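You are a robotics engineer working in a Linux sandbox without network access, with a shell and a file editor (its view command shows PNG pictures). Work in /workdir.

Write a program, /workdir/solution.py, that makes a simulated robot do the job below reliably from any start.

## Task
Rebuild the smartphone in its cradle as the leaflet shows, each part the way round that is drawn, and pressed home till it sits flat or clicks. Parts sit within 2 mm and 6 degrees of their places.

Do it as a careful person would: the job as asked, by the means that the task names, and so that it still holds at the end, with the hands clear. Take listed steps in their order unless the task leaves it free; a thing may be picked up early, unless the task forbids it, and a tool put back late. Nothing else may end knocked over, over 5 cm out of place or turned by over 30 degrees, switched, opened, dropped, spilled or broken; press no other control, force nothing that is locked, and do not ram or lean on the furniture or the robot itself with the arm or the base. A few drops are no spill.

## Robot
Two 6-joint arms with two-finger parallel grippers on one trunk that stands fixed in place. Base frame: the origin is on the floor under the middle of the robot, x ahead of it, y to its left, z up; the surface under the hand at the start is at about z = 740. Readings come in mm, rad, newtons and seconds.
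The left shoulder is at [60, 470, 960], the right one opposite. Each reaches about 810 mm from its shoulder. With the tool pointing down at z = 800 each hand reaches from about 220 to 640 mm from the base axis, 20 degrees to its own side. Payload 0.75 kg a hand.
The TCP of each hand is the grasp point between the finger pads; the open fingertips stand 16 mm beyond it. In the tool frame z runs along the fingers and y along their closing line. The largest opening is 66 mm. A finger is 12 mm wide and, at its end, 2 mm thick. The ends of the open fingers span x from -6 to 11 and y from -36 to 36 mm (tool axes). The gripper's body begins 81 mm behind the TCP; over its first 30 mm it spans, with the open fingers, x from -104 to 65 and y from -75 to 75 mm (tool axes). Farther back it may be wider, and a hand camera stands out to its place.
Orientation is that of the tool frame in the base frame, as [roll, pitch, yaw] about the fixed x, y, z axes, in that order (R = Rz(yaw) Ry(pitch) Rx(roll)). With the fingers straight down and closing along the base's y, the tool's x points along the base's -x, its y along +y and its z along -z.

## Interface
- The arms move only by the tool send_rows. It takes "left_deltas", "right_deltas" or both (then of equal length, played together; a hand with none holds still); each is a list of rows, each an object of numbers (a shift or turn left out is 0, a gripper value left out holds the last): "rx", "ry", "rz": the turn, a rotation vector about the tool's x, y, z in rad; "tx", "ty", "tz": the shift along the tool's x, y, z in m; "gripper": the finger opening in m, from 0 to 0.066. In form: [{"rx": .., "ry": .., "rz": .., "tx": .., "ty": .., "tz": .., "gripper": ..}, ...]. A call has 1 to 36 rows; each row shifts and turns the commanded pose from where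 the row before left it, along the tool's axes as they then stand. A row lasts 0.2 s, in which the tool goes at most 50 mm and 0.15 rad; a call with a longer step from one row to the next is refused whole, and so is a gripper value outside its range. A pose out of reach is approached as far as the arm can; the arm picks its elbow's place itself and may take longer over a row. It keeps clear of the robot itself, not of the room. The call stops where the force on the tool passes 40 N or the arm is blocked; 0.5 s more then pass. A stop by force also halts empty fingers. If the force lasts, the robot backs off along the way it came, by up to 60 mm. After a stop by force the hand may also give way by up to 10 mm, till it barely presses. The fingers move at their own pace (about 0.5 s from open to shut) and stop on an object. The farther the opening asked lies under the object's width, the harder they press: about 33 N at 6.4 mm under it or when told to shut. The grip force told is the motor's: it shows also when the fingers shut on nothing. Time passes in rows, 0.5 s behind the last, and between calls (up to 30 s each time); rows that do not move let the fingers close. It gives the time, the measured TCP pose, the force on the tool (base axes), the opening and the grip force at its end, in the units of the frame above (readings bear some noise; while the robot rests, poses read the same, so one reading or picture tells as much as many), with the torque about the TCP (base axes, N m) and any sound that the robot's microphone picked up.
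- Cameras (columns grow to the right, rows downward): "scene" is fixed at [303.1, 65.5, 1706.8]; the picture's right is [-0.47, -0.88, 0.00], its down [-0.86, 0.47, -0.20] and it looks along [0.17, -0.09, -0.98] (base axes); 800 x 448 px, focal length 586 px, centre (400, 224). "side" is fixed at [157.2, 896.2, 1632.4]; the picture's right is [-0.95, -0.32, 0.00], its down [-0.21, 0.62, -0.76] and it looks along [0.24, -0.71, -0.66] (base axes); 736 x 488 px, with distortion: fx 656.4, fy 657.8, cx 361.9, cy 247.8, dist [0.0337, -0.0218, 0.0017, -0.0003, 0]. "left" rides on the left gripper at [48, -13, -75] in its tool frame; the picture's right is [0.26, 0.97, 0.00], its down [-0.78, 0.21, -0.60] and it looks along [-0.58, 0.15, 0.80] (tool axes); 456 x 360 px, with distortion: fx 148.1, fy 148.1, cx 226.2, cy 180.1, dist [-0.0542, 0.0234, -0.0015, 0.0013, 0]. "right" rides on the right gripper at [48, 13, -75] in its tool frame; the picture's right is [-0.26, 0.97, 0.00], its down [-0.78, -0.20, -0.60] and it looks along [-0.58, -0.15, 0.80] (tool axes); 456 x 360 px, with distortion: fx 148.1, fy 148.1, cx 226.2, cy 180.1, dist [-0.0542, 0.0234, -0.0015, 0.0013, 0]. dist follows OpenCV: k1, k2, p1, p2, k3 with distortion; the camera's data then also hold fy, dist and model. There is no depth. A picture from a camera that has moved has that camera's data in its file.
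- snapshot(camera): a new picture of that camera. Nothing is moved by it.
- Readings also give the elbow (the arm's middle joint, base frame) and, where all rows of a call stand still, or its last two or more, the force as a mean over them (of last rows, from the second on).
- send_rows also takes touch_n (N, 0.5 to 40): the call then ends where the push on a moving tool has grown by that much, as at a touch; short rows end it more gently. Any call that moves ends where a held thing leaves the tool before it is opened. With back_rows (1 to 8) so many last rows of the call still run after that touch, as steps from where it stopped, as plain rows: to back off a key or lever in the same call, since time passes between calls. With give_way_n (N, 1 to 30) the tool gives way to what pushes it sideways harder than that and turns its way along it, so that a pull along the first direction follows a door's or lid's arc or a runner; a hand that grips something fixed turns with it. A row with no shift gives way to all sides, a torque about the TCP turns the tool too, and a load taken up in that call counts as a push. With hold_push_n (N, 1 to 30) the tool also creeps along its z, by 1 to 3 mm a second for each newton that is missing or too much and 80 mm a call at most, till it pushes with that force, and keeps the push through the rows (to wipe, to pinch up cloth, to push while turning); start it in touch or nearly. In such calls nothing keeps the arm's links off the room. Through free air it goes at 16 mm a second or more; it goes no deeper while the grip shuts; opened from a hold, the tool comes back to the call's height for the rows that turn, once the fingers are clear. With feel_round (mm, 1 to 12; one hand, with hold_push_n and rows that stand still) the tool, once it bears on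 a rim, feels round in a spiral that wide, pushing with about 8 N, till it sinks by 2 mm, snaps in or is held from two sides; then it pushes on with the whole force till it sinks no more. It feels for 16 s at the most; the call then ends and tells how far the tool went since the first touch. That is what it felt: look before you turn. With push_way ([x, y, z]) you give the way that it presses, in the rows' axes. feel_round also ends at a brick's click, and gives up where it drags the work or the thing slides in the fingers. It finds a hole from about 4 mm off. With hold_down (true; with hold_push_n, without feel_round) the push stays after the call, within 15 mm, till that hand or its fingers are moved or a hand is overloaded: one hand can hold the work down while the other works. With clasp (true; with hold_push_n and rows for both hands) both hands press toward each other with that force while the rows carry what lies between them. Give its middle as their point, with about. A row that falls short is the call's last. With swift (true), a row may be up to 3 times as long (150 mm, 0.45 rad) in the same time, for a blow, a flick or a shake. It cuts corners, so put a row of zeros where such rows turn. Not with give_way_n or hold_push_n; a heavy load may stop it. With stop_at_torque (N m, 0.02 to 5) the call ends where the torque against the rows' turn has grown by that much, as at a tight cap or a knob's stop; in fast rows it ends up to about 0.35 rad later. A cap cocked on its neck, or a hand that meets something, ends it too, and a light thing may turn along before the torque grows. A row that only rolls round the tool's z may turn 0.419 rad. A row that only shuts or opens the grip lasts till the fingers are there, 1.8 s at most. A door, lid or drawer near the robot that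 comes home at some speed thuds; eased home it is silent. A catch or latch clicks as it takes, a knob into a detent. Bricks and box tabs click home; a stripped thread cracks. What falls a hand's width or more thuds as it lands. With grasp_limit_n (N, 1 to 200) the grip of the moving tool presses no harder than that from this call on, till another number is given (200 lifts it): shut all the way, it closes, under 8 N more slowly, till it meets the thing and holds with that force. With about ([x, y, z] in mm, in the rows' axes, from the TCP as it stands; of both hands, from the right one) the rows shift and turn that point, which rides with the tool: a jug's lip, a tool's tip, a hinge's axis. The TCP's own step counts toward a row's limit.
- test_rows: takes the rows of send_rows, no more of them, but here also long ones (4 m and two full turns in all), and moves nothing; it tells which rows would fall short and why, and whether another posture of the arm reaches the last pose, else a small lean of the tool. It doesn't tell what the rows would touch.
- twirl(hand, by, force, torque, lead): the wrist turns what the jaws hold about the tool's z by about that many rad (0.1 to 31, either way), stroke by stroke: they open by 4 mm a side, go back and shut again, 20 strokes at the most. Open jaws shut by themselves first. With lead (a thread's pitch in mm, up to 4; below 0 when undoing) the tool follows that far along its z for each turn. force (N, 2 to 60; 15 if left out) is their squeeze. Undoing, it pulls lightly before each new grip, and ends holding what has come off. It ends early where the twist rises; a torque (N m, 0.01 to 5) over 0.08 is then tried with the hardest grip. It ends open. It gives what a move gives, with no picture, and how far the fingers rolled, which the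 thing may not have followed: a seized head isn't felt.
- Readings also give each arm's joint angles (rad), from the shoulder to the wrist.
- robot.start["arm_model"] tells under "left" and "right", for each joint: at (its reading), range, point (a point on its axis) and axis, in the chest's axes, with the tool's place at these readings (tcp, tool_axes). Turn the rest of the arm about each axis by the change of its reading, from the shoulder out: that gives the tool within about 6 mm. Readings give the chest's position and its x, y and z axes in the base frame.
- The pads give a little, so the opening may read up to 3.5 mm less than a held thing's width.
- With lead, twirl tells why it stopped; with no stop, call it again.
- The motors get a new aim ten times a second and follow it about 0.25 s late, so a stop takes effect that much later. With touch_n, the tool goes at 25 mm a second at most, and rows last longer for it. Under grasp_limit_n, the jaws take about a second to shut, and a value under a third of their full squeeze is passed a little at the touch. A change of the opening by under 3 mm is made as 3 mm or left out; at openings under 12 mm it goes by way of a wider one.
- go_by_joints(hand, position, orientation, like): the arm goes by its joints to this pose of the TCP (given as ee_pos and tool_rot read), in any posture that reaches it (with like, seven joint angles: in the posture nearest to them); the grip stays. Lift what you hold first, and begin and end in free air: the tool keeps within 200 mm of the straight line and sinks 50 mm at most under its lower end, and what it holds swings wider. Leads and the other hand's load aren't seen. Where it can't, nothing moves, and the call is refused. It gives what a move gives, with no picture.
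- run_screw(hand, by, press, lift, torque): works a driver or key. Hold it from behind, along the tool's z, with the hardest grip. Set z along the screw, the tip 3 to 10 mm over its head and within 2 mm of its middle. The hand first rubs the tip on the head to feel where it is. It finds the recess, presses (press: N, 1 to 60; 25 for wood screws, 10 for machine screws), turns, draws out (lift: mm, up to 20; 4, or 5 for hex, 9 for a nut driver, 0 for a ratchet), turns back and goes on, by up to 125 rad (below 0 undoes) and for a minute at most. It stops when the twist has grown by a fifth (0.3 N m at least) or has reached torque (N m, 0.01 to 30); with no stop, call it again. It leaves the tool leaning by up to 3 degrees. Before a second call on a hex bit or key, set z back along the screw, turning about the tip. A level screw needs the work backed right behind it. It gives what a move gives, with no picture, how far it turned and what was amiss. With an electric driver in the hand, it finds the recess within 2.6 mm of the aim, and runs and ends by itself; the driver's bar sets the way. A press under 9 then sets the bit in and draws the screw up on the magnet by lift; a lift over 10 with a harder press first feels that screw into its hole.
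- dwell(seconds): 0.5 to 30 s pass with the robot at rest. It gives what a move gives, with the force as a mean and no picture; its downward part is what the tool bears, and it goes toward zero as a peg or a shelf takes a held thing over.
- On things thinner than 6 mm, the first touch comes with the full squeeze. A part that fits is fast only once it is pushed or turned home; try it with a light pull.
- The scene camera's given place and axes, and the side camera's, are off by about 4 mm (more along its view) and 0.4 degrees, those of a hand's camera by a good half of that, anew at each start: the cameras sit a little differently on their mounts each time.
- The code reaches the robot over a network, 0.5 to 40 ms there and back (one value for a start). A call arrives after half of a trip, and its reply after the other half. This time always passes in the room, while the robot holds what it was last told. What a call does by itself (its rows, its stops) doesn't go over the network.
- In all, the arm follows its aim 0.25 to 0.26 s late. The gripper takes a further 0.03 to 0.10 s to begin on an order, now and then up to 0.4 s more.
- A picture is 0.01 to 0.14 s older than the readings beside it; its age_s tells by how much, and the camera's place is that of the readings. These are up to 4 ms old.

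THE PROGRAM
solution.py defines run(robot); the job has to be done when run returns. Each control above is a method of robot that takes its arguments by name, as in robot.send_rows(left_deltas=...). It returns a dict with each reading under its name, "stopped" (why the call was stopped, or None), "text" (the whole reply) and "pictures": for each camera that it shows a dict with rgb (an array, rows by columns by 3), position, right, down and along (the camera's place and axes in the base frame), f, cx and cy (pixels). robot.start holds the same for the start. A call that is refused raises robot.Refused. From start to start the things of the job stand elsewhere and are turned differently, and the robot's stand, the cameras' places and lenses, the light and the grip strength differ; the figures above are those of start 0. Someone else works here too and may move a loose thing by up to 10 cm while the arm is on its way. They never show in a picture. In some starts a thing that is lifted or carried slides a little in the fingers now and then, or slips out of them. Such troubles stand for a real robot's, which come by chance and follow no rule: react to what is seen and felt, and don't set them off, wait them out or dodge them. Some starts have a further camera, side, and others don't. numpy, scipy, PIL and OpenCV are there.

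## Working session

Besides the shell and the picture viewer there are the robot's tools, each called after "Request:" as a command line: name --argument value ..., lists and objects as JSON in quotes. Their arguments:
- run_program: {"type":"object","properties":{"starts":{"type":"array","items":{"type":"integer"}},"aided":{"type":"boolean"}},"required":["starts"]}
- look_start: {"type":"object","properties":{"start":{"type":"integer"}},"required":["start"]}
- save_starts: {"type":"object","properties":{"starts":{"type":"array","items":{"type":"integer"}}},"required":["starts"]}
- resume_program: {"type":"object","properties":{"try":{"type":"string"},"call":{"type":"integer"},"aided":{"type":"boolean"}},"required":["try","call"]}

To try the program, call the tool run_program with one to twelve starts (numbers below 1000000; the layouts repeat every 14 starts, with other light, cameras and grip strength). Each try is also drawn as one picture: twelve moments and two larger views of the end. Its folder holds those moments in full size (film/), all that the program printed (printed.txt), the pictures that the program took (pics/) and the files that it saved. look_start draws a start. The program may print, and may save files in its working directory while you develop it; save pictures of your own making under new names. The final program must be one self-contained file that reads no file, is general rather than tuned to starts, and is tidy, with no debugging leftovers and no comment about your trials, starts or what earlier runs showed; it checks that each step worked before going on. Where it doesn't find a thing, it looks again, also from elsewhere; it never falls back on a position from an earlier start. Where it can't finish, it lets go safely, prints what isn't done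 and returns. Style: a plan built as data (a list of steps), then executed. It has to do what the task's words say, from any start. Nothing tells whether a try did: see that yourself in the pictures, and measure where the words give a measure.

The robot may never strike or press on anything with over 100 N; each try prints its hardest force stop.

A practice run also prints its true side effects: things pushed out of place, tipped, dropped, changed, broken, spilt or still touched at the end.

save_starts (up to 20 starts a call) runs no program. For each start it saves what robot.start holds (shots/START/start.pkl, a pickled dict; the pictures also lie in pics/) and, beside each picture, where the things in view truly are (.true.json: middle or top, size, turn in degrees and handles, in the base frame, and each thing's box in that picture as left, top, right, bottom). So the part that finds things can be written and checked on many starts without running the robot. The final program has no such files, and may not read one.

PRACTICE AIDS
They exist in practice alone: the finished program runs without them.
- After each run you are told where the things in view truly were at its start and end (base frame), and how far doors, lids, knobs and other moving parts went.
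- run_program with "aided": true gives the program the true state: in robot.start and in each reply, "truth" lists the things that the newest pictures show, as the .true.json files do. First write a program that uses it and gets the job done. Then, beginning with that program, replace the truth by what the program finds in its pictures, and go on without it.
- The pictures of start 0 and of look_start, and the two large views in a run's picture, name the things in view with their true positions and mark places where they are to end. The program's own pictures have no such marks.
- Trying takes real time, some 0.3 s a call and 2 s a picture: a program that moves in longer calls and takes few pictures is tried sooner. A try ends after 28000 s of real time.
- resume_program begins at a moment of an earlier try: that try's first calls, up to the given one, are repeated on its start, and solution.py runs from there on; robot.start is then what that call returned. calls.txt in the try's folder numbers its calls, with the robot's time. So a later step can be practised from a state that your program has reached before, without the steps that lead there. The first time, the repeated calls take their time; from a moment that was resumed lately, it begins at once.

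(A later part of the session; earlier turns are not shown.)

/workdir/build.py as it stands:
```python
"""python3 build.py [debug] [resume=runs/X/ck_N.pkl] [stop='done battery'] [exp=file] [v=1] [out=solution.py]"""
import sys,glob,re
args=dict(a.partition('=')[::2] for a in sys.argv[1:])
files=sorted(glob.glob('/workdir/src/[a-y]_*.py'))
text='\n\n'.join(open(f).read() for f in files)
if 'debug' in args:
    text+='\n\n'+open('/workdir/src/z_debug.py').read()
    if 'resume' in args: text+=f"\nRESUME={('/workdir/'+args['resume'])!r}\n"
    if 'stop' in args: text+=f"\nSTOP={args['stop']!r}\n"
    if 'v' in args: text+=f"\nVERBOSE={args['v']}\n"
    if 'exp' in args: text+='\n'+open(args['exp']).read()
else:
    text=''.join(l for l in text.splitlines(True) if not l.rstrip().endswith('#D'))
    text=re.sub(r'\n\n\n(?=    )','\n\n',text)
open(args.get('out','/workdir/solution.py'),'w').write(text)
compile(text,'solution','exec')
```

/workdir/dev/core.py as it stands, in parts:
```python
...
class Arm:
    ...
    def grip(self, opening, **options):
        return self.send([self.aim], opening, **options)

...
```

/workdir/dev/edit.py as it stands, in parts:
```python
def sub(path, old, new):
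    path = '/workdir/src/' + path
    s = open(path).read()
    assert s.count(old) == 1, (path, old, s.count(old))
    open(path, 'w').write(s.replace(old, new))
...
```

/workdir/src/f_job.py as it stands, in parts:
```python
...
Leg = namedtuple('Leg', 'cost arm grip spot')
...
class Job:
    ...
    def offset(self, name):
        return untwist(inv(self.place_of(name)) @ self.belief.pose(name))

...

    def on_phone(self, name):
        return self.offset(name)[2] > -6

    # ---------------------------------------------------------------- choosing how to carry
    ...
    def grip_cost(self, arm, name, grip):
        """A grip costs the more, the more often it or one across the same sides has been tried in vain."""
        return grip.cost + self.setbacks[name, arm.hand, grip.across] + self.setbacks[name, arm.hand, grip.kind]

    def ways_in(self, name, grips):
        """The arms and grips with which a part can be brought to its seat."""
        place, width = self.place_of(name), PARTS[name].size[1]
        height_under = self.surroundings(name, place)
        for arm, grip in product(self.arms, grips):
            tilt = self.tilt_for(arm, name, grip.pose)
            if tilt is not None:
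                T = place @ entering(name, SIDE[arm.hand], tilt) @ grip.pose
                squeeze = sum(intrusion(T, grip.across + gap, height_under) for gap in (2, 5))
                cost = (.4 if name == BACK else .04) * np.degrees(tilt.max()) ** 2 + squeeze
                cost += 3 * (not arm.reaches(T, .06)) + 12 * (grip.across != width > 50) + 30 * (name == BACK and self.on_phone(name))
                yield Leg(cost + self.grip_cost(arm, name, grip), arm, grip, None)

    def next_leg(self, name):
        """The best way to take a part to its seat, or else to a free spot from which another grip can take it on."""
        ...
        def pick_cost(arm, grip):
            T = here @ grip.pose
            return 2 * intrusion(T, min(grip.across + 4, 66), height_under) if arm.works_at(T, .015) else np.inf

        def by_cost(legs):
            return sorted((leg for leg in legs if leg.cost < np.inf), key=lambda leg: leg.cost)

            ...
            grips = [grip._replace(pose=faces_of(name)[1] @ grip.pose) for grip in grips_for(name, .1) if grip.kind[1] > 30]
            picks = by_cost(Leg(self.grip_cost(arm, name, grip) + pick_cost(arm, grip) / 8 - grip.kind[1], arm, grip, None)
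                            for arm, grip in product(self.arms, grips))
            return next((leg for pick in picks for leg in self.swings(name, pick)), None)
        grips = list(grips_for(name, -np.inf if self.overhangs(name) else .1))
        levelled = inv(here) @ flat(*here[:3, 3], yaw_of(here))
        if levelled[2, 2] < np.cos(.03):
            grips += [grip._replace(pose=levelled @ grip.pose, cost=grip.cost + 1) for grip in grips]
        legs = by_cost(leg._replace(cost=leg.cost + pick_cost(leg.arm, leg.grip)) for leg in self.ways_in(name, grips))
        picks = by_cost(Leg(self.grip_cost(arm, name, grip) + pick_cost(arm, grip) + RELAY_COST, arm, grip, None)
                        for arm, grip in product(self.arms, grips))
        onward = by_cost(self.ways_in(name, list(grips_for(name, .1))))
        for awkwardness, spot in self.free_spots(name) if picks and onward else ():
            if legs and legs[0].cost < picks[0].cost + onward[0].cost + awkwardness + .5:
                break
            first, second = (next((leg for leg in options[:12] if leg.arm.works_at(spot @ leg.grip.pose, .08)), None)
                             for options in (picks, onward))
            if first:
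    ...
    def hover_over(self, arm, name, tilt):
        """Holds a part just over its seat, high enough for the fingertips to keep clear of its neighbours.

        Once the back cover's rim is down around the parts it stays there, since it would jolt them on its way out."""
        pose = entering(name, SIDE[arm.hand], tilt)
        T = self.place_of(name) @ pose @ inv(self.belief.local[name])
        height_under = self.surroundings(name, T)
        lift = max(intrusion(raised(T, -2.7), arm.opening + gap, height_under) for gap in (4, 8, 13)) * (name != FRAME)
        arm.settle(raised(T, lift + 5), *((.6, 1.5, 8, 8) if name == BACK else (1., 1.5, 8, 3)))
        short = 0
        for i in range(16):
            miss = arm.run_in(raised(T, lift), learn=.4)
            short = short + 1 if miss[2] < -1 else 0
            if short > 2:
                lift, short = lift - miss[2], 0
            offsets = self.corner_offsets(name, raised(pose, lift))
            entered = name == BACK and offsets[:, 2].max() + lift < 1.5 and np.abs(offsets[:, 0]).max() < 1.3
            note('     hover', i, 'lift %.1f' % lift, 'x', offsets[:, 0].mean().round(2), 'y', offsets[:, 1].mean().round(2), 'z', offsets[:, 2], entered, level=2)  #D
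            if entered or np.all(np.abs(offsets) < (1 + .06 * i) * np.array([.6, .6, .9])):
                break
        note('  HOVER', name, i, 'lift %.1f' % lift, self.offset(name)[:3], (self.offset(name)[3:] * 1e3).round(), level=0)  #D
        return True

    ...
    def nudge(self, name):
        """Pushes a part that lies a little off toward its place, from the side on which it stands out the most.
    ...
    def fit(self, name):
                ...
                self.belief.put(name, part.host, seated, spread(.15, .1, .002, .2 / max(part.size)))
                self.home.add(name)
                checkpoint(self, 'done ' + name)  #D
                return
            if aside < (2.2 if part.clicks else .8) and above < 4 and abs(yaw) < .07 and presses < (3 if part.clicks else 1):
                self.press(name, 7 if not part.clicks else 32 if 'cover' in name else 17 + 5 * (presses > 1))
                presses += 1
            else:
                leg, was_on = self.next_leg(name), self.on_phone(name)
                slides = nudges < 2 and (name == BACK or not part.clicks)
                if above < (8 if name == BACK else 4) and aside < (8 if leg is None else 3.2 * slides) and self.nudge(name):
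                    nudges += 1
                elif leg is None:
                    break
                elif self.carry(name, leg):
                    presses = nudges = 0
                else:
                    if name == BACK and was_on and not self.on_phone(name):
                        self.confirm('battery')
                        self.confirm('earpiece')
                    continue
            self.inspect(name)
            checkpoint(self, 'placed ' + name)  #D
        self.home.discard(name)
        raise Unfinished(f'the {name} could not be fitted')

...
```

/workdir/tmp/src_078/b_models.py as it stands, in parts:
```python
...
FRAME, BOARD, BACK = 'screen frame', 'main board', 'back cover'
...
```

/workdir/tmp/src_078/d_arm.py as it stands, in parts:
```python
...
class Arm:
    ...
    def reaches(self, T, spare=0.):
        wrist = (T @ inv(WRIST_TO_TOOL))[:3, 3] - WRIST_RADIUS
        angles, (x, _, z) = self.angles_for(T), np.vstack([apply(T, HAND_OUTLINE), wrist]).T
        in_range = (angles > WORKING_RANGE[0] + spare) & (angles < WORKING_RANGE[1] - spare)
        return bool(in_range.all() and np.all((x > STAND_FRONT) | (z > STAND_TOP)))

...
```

Request:
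resume_program --try "075_start88" --call 675 --aided true

```text
start 88: the program ran to its end; ended at 1227 s after 86 calls; force stops 0; side effects: none; picture: runs/090_start88/film.png
truly, at the start (base frame, mm): screen frame middle [570.0, 149.0, 756.0], turned -84.0 degrees; earpiece middle [553.0, -305.0, 755.0], turned -104.0 degrees; loudspeaker middle [530.0, -172.0, 756.0], turned -104.0 degrees; vibration unit middle [500.0, -292.0, 756.0], turned -104.0 degrees; main board middle [434.0, 136.0, 755.0], turned -84.0 degrees; flat battery pack middle [425.0, 225.0, 756.0], turned -84.0 degrees; main camera middle [583.0, -185.0, 756.0], turned -104.0 degrees; wide camera middle [568.0, -245.0, 756.0], turned -104.0 degrees; charging socket block middle [515.0, -232.0, 756.0], turned -104.0 degrees; chip shield middle [470.0, -184.0, 754.0], turned -104.0 degrees; card reader middle [453.0, -252.0, 754.0], turned -104.0 degrees; board cover middle [417.0, -161.0, 754.0], turned -104.0 degrees; speaker cover middle [395.0, -248.0, 754.0], turned -104.0 degrees; back cover middle [534.0, 320.0, 748.0], turned 64.0 degrees; module mat middle [486.0, -224.0, 746.0], turned -104.0 degrees; wide plug middle [354.0, -508.0, 744.0], turned -90.0 degrees
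truly, at the end (base frame, mm): screen frame middle [540.0, -5.0, 761.0], turned -90.0 degrees; earpiece middle [596.0, -22.0, 764.0], turned -90.0 degrees; loudspeaker middle [488.0, 11.0, 765.0], turned -90.0 degrees; vibration unit middle [488.0, -26.0, 765.0], turned -89.0 degrees; main board middle [572.0, -5.0, 764.0], turned -90.0 degrees; flat battery pack middle [529.0, -5.0, 765.0], turned -90.0 degrees; main camera middle [594.0, 15.0, 766.0], turned -90.0 degrees; wide camera middle [595.0, -2.0, 765.0], turned -89.0 degrees; charging socket block middle [489.0, -10.0, 765.0], turned -91.0 degrees; chip shield middle [572.0, 7.0, 766.0], turned -92.0 degrees; card reader middle [572.0, -19.0, 766.0], turned -91.0 degrees; board cover middle [572.0, -5.0, 768.0], turned -92.0 degrees; speaker cover middle [489.0, -5.0, 768.0], turned -90.0 degrees; back cover middle [540.0, -5.0, 766.0], turned -90.0 degrees; wide plug middle [354.0, -508.0, 744.0], turned -90.0 degrees; power button middle [385.0, 520.0, 754.0], turned -90.0 degrees
-7.41   -1.6 ]
   at [ 0.62  0.5  -0.35] opening 66
   shut [ 0.05 -0.19  0.2 ] width 59.0 of 60
CK 717 held back cover t=1157 truth [537.0, -3.0, 792.0] yaw -90.0 tilt 5 [785.0, 800.0]
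   see r screen frame    like 0.00 sup 0.00 shift [0. 0. 0.] [0. 0. 0.] chi 0.0 blur 0.63
   see r screen frame    like 0.00 sup 0.00 shift [0. 0. 0.] [0. 0. 0.] chi 0.0 blur 0.63
   see r screen frame    like 0.00 sup 0.00 shift [0. 0. 0.] [0. 0. 0.] chi 0.0 blur 0.63
   see r screen frame    like 0.00 sup 0.00 shift [0. 0. 0.] [0. 0. 0.] chi 0.0 blur 0.63
  HOVER back cover 11 lift 3.0 [0.37 0.04 5.73] [-3. -1. -1.]
   room 10
   see r screen frame    like 0.00 sup 0.00 shift [0. 0. 0.] [0. 0. 0.] chi 0.0 blur 0.64
   see r screen frame    like 0.00 sup 0.00 shift [0. 0. 0.] [0. 0. 0.] chi 0.0 blur 0.64
   see r screen frame    like 0.00 sup 0.00 shift [0. 0. 0.] [0. 0. 0.] chi 0.0 blur 0.63
   see r screen frame    like 0.00 sup 0.00 shift [ 2.06 -0.58 -0.27] [  8.  -3. -14.] chi 0.7 blur 0.63
   see r screen frame    like 0.71 sup 0.13 shift [0. 0. 0.] [-0.  0. -0.] chi 0.0 blur 0.64
   see r screen frame    like 0.82 sup 0.31 shift [ 0.84 -0.63 -0.2 ] [-26.  14.   8.] chi 0.5 blur 0.64
  INSPECT back cover 3 [ 0.9  -0.13 -0.1  -7.31 -0.87  1.97] misfit [0.96 0.18]
CK 746 placed back cover t=1202 truth [540.0, -5.0, 768.0] yaw -90.0 tilt 0 [763.0, 772.0]
   push 7 [ 0.34 -0.14  0.66] F [-0.6 -1.1  9.6] aim1 0.998 False
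   push 12 [0.69 0.06 0.78] F [-1.7 -1.4 15.1] aim1 1.014 False
NEWS 1212.4 ['heard: snap']
   push 17 [1.14 0.94 1.84] F [ 1.3  2.1 19.2] aim1 1.031 True
  PRESSED back cover 17 True
   see r screen frame    like 0.00 sup 0.00 shift [0. 0. 0.] [0. 0. 0.] chi 0.0 blur 0.65
   see r screen frame    like 0.00 sup 0.00 shift [0. 0. 0.] [0. 0. 0.] chi 0.0 blur 0.65
   see r screen frame    like 0.28 sup -0.01 shift [0.09 0.56 0.03] [-1.  0. -3.] chi 1.5 blur 0.65
   see r screen frame    like 0.00 sup 0.00 shift [ 1.78 -0.26 -0.05] [-11. -15. -36.] chi 0.7 blur 0.65
   see r screen frame    like 0.74 sup 0.03 shift [0. 0. 0.] [-0.  0. -0.] chi 0.0 blur 0.65
   see r screen frame    like 0.88 sup 0.30 shift [-0.05 -0.31  0.92] [ 56. -12.  -3.] chi 0.8 blur 0.65
  INSPECT back cover 3 [ 0.79 -0.29 -1.26 -9.47 -2.19 -0.58] misfit [ 0.81 -0.83]
CK 760 placed back cover t=1224 truth [540.0, -5.0, 766.0] yaw -90.0 tilt 0 [762.0, 771.0]
CK 760 done back cover t=1224 truth [540.0, -5.0, 766.0] yaw -90.0 tilt 0 [762.0, 771.0]
FINISHED
END calls 761 pictures 16 cpu 11
```

```bash
cd /workdir; grep -vE "^   see|picture|candidate|rough" runs/090_start88/trace.txt | cut -c1-190 | head -90
```

```text
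   run t=1088.9 miss [ 0.17 -0.32  0.34] [ 3.26 -8.25 -2.98] F [-6.5  8.   2.2] sag [  1.   1.   4.  -4. -10.  -3.] q [-0.84  0.86  1.2   0.36  0.61  2.49]
   run t=1090.7 miss [ 0.31 -1.51  0.76] [ 0.67  1.85 -3.35] F [-6.   7.3  1.9] sag [ 1. -0.  5. -4. -8. -4.] q [-0.84  0.87  1.22  0.39  0.59  2.46]
   run t=1092.4 miss [-1.06  0.03 -0.48] [-5.81 -0.76  4.1 ] F [-5.9  8.4  2.6] sag [ 1.  0.  4. -6. -8. -2.] q [-0.84  0.88  1.2   0.38  0.6   2.48]
   run t=1094.1 miss [-0.2   0.92 -0.34] [1.08 0.6  2.06] F [-4.   6.2  2.8] sag [ 0.  1.  4. -5. -7.  0.] q [-0.84  0.89  1.21  0.39  0.58  2.47]
  NUDGE back cover left handle [-25.32  30.  ] out [0.   0.99 0.  ] clear 7.0 proud 0.8 at [ 0.2  -0.92  0.34]
     went [ 1.36 -3.84  2.98]
   run t=1099.7 miss [-0.03  0.27  2.07] [ 0.91 -2.19 -2.29] F [-8.3 12.9  1.8] sag [ 0.  1.  6. -5. -8. -2.] q [-0.94  1.13  0.64  0.57  1.04  2.  ]
   run t=1102.6 miss [ 0.39 -0.15 -1.24] [-5.27 -0.43  0.46] F [-5.8 10.7  1.7] sag [  1.   0.   5. -11.  -6.  -1.] q [-1.05  0.97  0.96  0.65  0.98  1.8 ]
   run t=1105.4 miss [-0.38  0.8  -0.76] [ 6.04 -0.28 -3.61] F [-5.1  7.6  2.4] sag [ 1.  1.  4. -7. -6. -2.] q [-0.92  0.79  1.32  0.72  0.75  1.77]
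  INSPECT back cover 3 [  -0.63    0.79    2.55 -107.57   -8.07   -3.21] misfit [1.15 6.33]
CK 687 placed back cover t=1105 truth [539.0, -3.0, 770.0] yaw -90.0 tilt 6 [763.0, 778.0]
   run t=1109.0 miss [-0.87 -2.25  0.11] [ 2.42 -1.61 -3.83] F [-6.3  7.9  2.5] sag [ 0. -1.  5. -5. -7. -4.] q [-0.85  0.83  1.26  0.39  0.58  2.47]
   run t=1110.8 miss [ 0.65  0.84 -0.26] [-6.84  1.66  4.32] F [-6.1  7.7  2.4] sag [ 1. -0.  5. -9. -4. -1.] q [-0.86  0.85  1.25  0.41  0.58  2.45]
   run t=1112.5 miss [ 1.65  1.68 -0.76] [ 0.54 -5.23  3.08] F [-6.1  7.5  1.4] sag [  1.   0.   4. -10.  -6.   0.] q [-0.85  0.85  1.25  0.39  0.58  2.46]
   run t=1114.2 miss [ 0.72  0.23 -0.62] [2.96 0.37 0.77] F [-5.9  7.3  2.1] sag [ 2.  0.  4. -9. -5.  1.] q [-0.85  0.85  1.26  0.4   0.57  2.45]
   run t=1115.9 miss [ 0.78  0.81 -0.72] [ 4.3  -2.33  2.  ] F [-5.6  6.7  1.5] sag [ 2.  1.  3. -5. -5.  3.] q [-0.85  0.86  1.26  0.41  0.56  2.45]
   run t=1117.7 miss [-1.15 -0.99  0.31] [-1.75 -0.82 -8.48] F [-6.6  8.2  2.5] sag [ 1.  1.  3. -5. -5.  0.] q [-0.85  0.87  1.25  0.41  0.56  2.44]
   run t=1119.4 miss [-0.69 -0.51  0.77] [ 2.63  0.57 -4.65] F [-5.5  7.   2.5] sag [ 1.  0.  4. -4. -5. -1.] q [-0.85  0.87  1.26  0.41  0.56  2.44]
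   run t=1121.1 miss [-1.17  0.19 -0.17] [-2.44 -2.75 -3.26] F [-6.2  7.5  1.9] sag [ 1.  0.  4. -6. -6. -2.] q [-0.85  0.87  1.25  0.41  0.57  2.45]
  NUDGE back cover left handle [-35.81  30.  ] out [0.   0.99 0.  ] clear 7.0 proud 0.8 at [ 1.17 -0.19  0.17]
     went [ 1.31 -2.97  2.51]
   run t=1127.0 miss [ 0.86 -0.37  1.86] [-3.31 -4.6  -2.47] F [-8.4 12.   1.9] sag [  1.  -0.   5. -10. -10.  -7.] q [-0.94  1.13  0.64  0.57  1.05  2.  ]
   run t=1129.8 miss [-0.89  0.38 -0.87] [0.6  9.3  7.09] F [-6.7 10.8  1.1] sag [ -0.  -0.   5. -10.   0.  -1.] q [-1.05  0.97  0.97  0.66  0.96  1.8 ]
   run t=1132.9 miss [ 1.1   0.43 -0.56] [ 8.96 -6.11 -7.37] F [-5.4  7.6  2.3] sag [ 1.  0.  4. -4. -6. -7.] q [-0.92  0.78  1.33  0.72  0.75  1.77]
  INSPECT back cover 3 [  -0.62    0.61    2.59 -106.85   -7.9    -3.05] misfit [0.96 6.34]
CK 703 placed back cover t=1133 truth [539.0, -3.0, 770.0] yaw -90.0 tilt 6 [763.0, 778.0]
LEG back cover right cost 31.5 heading -4 lean 35 tilt [0. 0.]
   run t=1140.4 miss [-1.43  1.42  3.43] [ 3.23  0.28 -1.59] F [ -7.8 -11.7   2. ] sag [-5.  7. 13. 21. -7.  4.] q [ 0.94  1.1   0.7  -0.63  1.01 -1.94]
   ends back cover [1.02 2.33]
   OFFSET back cover [  -0.73    0.64    2.66 -108.25   -8.1    -2.28]
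   run t=1142.6 miss [ 1.08  0.52 -1.16] [ 2.97 -2.58  4.59] F [ -7.6 -12.6   2.4] sag [-4.  6. 12. 22. -6.  6.] q [ 0.94  1.12  0.7  -0.64  1.   -1.92]
   OFFSET back cover [  -0.79    0.65    2.7  -108.79   -7.41   -1.6 ]
   run t=1145.4 miss [ 0.78 -0.81 -0.  ] [-3.1   0.31  3.44] F [ -6.3 -10.    2.9] sag [-3.  6. 12. 20. -6.  8.] q [ 0.94  1.13  0.69 -0.63  1.   -1.92]
   run t=1147.2 miss [-1.53 -0.68  0.41] [ 2.26  0.18 -2.63] F [ -7.9 -11.6   2.1] sag [-4.  6. 12. 22. -5.  6.] q [ 0.94  1.15  0.67 -0.63  1.   -1.94]
   run t=1148.9 miss [-0.53 -0.17 -1.11] [-3.26  0.31  0.39] F [-3.  -5.4  2.1] sag [-4.  6. 11. 21. -4.  6.] q [ 0.94  1.13  0.69 -0.63  0.99 -1.93]
   run t=1150.6 miss [-0.27  0.92  1.27] [ 2.76 -0.01  1.4 ] F [ -8.  -12.    2.1] sag [-4.  6. 12. 24. -3.  8.] q [ 0.94  1.16  0.69 -0.64  0.98 -1.91]
   run t=1152.3 miss [ 1.35 -0.37 -0.97] [-3.96 -2.64 -2.13] F [ -8.4 -11.3   3.5] sag [-4.  6. 12. 22. -4.  6.] q [ 0.94  1.14  0.71 -0.64  0.97 -1.91]
   run t=1154.1 miss [ 0.62  0.5  -0.35] [0.26 0.02 1.63] F [ -8.3 -11.9   3. ] sag [-4.  6. 12. 22. -4.  6.] q [ 0.94  1.15  0.69 -0.64  0.98 -1.91]
   at [ 0.62  0.5  -0.35] opening 66
   shut [ 0.05 -0.19  0.2 ] width 59.0 of 60
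CK 717 held back cover t=1157 truth [537.0, -3.0, 792.0] yaw -90.0 tilt 5 [785.0, 800.0]
   run t=1159.2 miss [-0.37 -0.2   1.26] [-0.89 -5.49  0.37] F [-6.8 -9.2  3.1] sag [-4.  6. 13. 22. -8.  7.] q [ 0.91  1.05  0.84 -0.6   0.85 -1.87]
   OFFSET back cover [ 0.44 -0.22 19.94 19.05 13.67 -6.82]
   run t=1161.5 miss [ 0.42 -0.82 -0.02] [2.17 0.91 5.18] F [-5.7 -8.6  2. ] sag [-4.  5. 13. 23. -6. 11.] q [ 0.92  1.08  0.82 -0.63  0.86 -1.85]
   OFFSET back cover [-0.49  0.83 10.61 -0.11  2.07 -3.11]
   run t=1163.9 miss [1.28 0.1  0.52] [ 0.3   2.13 -6.29] F [ -7.8 -11.3   2.8] sag [-3.  5. 13. 23. -4.  6.] q [ 0.92  1.07  0.84 -0.64  0.84 -1.84]
   run t=1165.6 miss [-2.06 -0.01 -0.41] [-1.57 -2.06  5.91] F [-6.8 -8.9  1.9] sag [-4.  5. 12. 23. -5.  7.] q [ 0.92  1.09  0.81 -0.63  0.86 -1.85]
   run t=1167.3 miss [-0.98  0.65 -0.23] [ 4.12 -0.48 -0.64] F [-6.6 -9.8  2.8] sag [-4.  5. 12. 24. -5.  7.] q [ 0.92  1.08  0.83 -0.64  0.85 -1.85]
   run t=1169.2 miss [-0.09  1.17 -0.44] [-1.31  0.03  2.46] F [ -7.7 -12.    2.4] sag [-5.  6. 12. 23. -4.  8.] q [ 0.92  1.07  0.84 -0.64  0.85 -1.84]
   run t=1170.9 miss [0.01 0.09 1.06] [-3.14 -1.82 -0.72] F [ -7.8 -11.7   2.8] sag [-4.  6. 12. 22. -4.  7.] q [ 0.92  1.08  0.84 -0.64  0.84 -1.84]
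   run t=1172.6 miss [-0.38  0.32 -1.45] [-2.49 -2.89  0.96] F [ -7.7 -11.3   3.6] sag [-4.  6. 12. 22. -5.  7.] q [ 0.92  1.09  0.83 -0.63  0.84 -1.84]
     hover 0 lift 0.0 x 0.36 y -0.29 z [1.34 1.73 1.58 1.19] False
   run t=1174.4 miss [-0.89 -1.82 -3.28] [-1.1   3.86 -0.72] F [-5.2 -8.6  4.1] sag [-5.  6. 11. 22. -5.  7.] q [ 0.92  1.09  0.82 -0.64  0.85 -1.85]
     hover 1 lift 0.0 x 0.91 y 1.83 z [3.56 3.03 2.97 3.49] False
   run t=1176.1 miss [ 0.89 -1.5  -2.98] [ 0.64  4.76 -7.21] F [ -8.1 -11.1   5. ] sag [-4.  5. 10. 22. -2.  4.] q [ 0.93  1.08  0.83 -0.65  0.84 -1.84]
     hover 2 lift 3.0 x -0.86 y 1.48 z [ 0.28 -0.37 -0.33  0.32] False
   run t=1177.8 miss [-0.19 -0.66 -0.43] [-1.48 -2.3   6.25] F [-5.4 -9.   2.7] sag [-5.  5. 10. 21. -2.  6.] q [ 0.92  1.09  0.82 -0.63  0.85 -1.84]
     hover 3 lift 3.0 x 0.17 y 0.7 z [0.33 0.64 0.55 0.24] False
   run t=1179.5 miss [0.84 0.68 1.68] [-1.61 -4.24  4.62] F [ -8.5 -11.3   1.7] sag [-4.  5. 10. 22. -3.  8.] q [ 0.92  1.08  0.84 -0.64  0.85 -1.84]
     hover 4 lift 3.0 x -0.87 y -0.65 z [-1.9  -1.32 -1.42 -2.  ] False
   run t=1181.3 miss [0.33 0.01 0.86] [ 1.3  -4.43 -2.13] F [ -8.2 -10.8   2.1] sag [-4.  5. 11. 22. -4.  6.] q [ 0.92  1.08  0.83 -0.63  0.85 -1.85]
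     hover 5 lift 3.0 x -0.36 y -0.02 z [-1.18 -0.58 -0.5  -1.11] False
   run t=1183.0 miss [-0.9  -0.02  0.35] [ 0.64 -2.43 -2.82] F [ -7.9 -11.7   2.3] sag [-5.  5. 11. 23. -4.  5.] q [ 0.92  1.09  0.83 -0.63  0.85 -1.85]
     hover 6 lift 3.0 x 0.88 y 0.02 z [-0.52 -0.19 -0.15 -0.49] False
   run t=1184.7 miss [-0.7  -0.77 -0.45] [-2.65 -3.19 -1.31] F [ -7.7 -11.2   3.4] sag [-5.  5. 11. 22. -5.  5.] q [ 0.92  1.09  0.82 -0.63  0.85 -1.85]
     hover 7 lift 3.0 x 0.68 y 0.8 z [0.32 0.75 0.6  0.16] False
   run t=1186.5 miss [0.89 0.89 1.14] [ 3.32 -0.72 -0.78] F [ -7.1 -10.5   3.1] sag [-5.  6. 11. 24. -5.  4.] q [ 0.92  1.08  0.84 -0.64  0.84 -1.84]
     hover 8 lift 3.0 x -0.89 y -0.91 z [-1.29 -1.19 -0.99 -1.09] False
   run t=1188.2 miss [ 0.05 -0.97 -1.14] [-2.01  0.56  3.78] F [-1.8 -4.1  2.3] sag [-5.  6. 11. 24. -4.  5.] q [ 0.92  1.08  0.83 -0.64  0.85 -1.84]
     hover 9 lift 3.0 x -0.05 y 1.01 z [1.24 1.16 1.04 1.12] False
   run t=1189.9 miss [1.39 0.34 0.53] [ 1.45 -2.55 -2.86] F [ -6.6 -10.7   3.7] sag [-4.  6. 11. 24. -5.  3.] q [ 0.92  1.08  0.84 -0.64  0.84 -1.84]
     hover 10 lift 3.0 x -1.41 y -0.35 z [-0.74 -0.39 -0.3  -0.65] False
   run t=1191.7 miss [-0.37 -0.04 -0.16] [2.73 1.1  1.4 ] F [ -8.2 -10.3   3.6] sag [-4.  5. 11. 25. -5.  4.] q [ 0.92  1.09  0.82 -0.64  0.85 -1.84]
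     hover 11 lift 3.0 x 0.37 y 0.04 z [0.15 0.   0.16 0.32] False
  HOVER back cover 11 lift 3.0 [0.37 0.04 5.73] [-3. -1. -1.]
   room 10
   run t=1196.4 miss [ 0.06 -1.01  0.15] [-0.98 -1.21  1.57] F [ -7.8 -12.8   2.4] sag [-4.  4. 11. 23. -4.  3.] q [ 0.94  1.09  0.72 -0.59  1.02 -1.95]
   run t=1199.3 miss [-2.13  0.2  -0.35] [5.12 3.6  3.45] F [-4.8 -9.9  1.6] sag [-7.  5. 10. 28.  2.  8.] q [ 1.04  0.96  0.99 -0.67  0.97 -1.76]
   run t=1202.4 miss [ 2.03 -0.89 -1.89] [-6.49 -8.05  0.11] F [-4.3 -7.9  2. ] sag [-6.  5.  8. 24. -4.  8.] q [ 0.92  0.77  1.36 -0.73  0.74 -1.74]
  INSPECT back cover 3 [ 0.9  -0.13 -0.1  -7.31 -0.87  1.97] misfit [0.96 0.18]
CK 746 placed back cover t=1202 truth [540.0, -5.0, 768.0] yaw -90.0 tilt 0 [763.0, 772.0]
   run t=1205.6 miss [0.71 0.18 2.62] [-4.29 -2.08 -1.14] F [-6.4 -9.8  2.8] sag [-5.  6. 10. 20. -4.  8.] q [ 0.86  0.97  1.03 -0.47  0.59 -2.38]
   run t=1207.3 miss [0.3  0.05 1.45] [ 3.8  -0.75 -5.19] F [-6.9 -8.   2.4] sag [-5.  5. 11. 22. -4.  3.] q [ 0.86  0.99  1.02 -0.48  0.59 -2.38]
   run t=1209.0 miss [-0.06 -0.29  0.84] [0.98 0.02 2.09] F [ -7.1 -10.4   2.8] sag [-5.  5. 11. 22. -4.  4.] q [ 0.86  0.99  1.02 -0.49  0.59 -2.37]
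   push 7 [ 0.34 -0.14  0.66] F [-0.6 -1.1  9.6] aim1 0.998 False
   push 12 [0.69 0.06 0.78] F [-1.7 -1.4 15.1] aim1 1.014 False
NEWS 1212.4 ['heard: snap']
   push 17 [1.14 0.94 1.84] F [ 1.3  2.1 19.2] aim1 1.031 True
  PRESSED back cover 17 True
   run t=1217.4 miss [ 0.12 -0.39 -2.06] [-0.66 -1.19 -0.83] F [-2.7 -5.1  2.5] sag [-5.  5.  9. 23. -3.  3.] q [ 0.94  1.08  0.73 -0.6   1.01 -1.95]
```

```bash
cd /workdir; cat > tmp/ed.py <<'EOF'
from edit import *
f='f_job.py'
sub(f, """                cost = (.4 if name == BACK else .04) * np.degrees(tilt.max()) ** 2 + squeeze
                cost += 3 * (not arm.reaches(T, .06)) + 12 * (grip.across != width > 50) + 30 * (name == BACK and self.on_phone(name))
                yield Leg(cost + self.grip_cost(arm, name, grip), arm, grip, None)
""", """                cost = (.4 if name == BACK else .04) * np.degrees(tilt.max()) ** 2 + 3 * (not arm.reaches(T, .06))
                yield Leg(cost + squeeze + 12 * (grip.across != width > 50) + self.grip_cost(arm, name, grip), arm, grip, None)
""")
sub(f, """        legs = by_cost(leg._replace(cost=leg.cost + pick_cost(leg.arm, leg.grip)) for leg in self.ways_in(name, grips))
""", """        unseen = 30 * self.hides_parts(name)
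        legs = by_cost(leg._replace(cost=leg.cost + pick_cost(leg.arm, leg.grip) + unseen) for leg in self.ways_in(name, grips))
""")
sub(f, """    def on_phone(self, name):
        return self.offset(name)[2] > -6
""", """    def hides_parts(self, name):
        \"\"\"Tells whether this is the back cover lying on the phone; taking it off may jolt the loose parts under it.\"\"\"
        return name == BACK and self.offset(name)[2] > -6
""")
sub(f, """offsets[:, 2].max() + lift < 1.5 and""", """offsets[:, 2].mean() + lift < 1.8 and""")
sub(f, """                leg, was_on = self.next_leg(name), self.on_phone(name)
                slides = nudges < 2 and (name == BACK or not part.clicks)
                if above < (8 if name == BACK else 4) and aside < (8 if leg is None else 3.2 * slides) and self.nudge(name):
                    nudges += 1
""", """                leg, hid_parts = self.next_leg(name), self.hides_parts(name)
                if above < 4 and aside < (8 if leg is None else 3.2 * (nudges < 2 and not part.clicks)) and self.nudge(name):
                    nudges += 1
""")
sub(f, """if name == BACK and was_on and not self.on_phone(name):""", """if hid_parts and not self.hides_parts(name):""")
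EOF
PYTHONPATH=dev python3 tmp/ed.py; python3 build.py debug resume=runs/075_start88/ck_675.pkl v=0
```

```text
(no output)
```

Request:
resume_program --try "075_start88" --call 675 --aided true

```text
start 88: the program ran to its end; ended at 1219 s after 83 calls; force stops 0; side effects: none; picture: runs/091_start88/film.png
truly, at the start (base frame, mm): screen frame middle [570.0, 149.0, 756.0], turned -84.0 degrees; earpiece middle [553.0, -305.0, 755.0], turned -104.0 degrees; loudspeaker middle [530.0, -172.0, 756.0], turned -104.0 degrees; vibration unit middle [500.0, -292.0, 756.0], turned -104.0 degrees; main board middle [434.0, 136.0, 755.0], turned -84.0 degrees; flat battery pack middle [425.0, 225.0, 756.0], turned -84.0 degrees; main camera middle [583.0, -185.0, 756.0], turned -104.0 degrees; wide camera middle [568.0, -245.0, 756.0], turned -104.0 degrees; charging socket block middle [515.0, -232.0, 756.0], turned -104.0 degrees; chip shield middle [470.0, -184.0, 754.0], turned -104.0 degrees; card reader middle [453.0, -252.0, 754.0], turned -104.0 degrees; board cover middle [417.0, -161.0, 754.0], turned -104.0 degrees; speaker cover middle [395.0, -248.0, 754.0], turned -104.0 degrees; back cover middle [534.0, 320.0, 748.0], turned 64.0 degrees; module mat middle [486.0, -224.0, 746.0], turned -104.0 degrees; wide plug middle [354.0, -508.0, 744.0], turned -90.0 degrees
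truly, at the end (base frame, mm): screen frame middle [540.0, -5.0, 761.0], turned -90.0 degrees; earpiece middle [596.0, -22.0, 764.0], turned -90.0 degrees; loudspeaker middle [488.0, 11.0, 765.0], turned -90.0 degrees; main board middle [572.0, -5.0, 764.0], turned -90.0 degrees; flat battery pack middle [529.0, -5.0, 765.0], turned -90.0 degrees; main camera middle [594.0, 15.0, 766.0], turned -90.0 degrees; wide camera middle [595.0, -2.0, 765.0], turned -89.0 degrees; charging socket block middle [488.0, -10.0, 765.0], turned -91.0 degrees; board cover middle [572.0, -5.0, 768.0], turned -92.0 degrees; speaker cover middle [488.0, -5.0, 768.0], turned -90.0 degrees; back cover middle [540.0, -5.0, 766.0], turned -90.0 degrees; wide plug middle [354.0, -508.0, 744.0], turned -90.0 degrees; power button middle [385.0, 520.0, 754.0], turned -90.0 degrees; module mat middle [486.0, -224.0, 746.0], turned -104.0 degrees; wide parts mat middle [514.0, 189.0, 746.0], turned -84.0 degrees; top cap middle [444.0, 555.0, 751.0], turned -90.0 degrees
  INSPECT battery 3 [-0.2   0.01  0.32 -8.87  4.47 -2.56] misfit [0.27 0.68]
CK 700 done battery t=1125 truth [529.0, -5.0, 765.0] yaw -90.0 tilt 0 [762.0, 767.0]
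  INSPECT earpiece 3 [-0.03  0.03  0.08 32.62  6.08 24.22] misfit [0.25 0.41]
CK 706 done earpiece t=1135 truth [596.0, -23.0, 764.0] yaw -90.0 tilt 0 [762.0, 767.0]
  HOVER back cover 4 lift 3.2 [-0.67 -0.56  2.78] [-1.  6. -3.]
  INSPECT back cover 3 [ 0.26  0.1  -0.12 -5.55 -2.44 -1.96] misfit [0.32 0.21]
  PRESSED back cover 22 True
  INSPECT back cover 3 [ 0.44  0.49 -1.19 -9.44 -3.3  -1.58] misfit [ 0.6  -0.68]
CK 757 done back cover t=1216 truth [540.0, -5.0, 766.0] yaw -90.0 tilt 0 [762.0, 771.0]
FINISHED
END calls 758 pictures 19 cpu 13
```

```bash
cd /workdir; cp -r src tmp/src_092; python3 build.py debug v=-1
```

```text
(no output)
```

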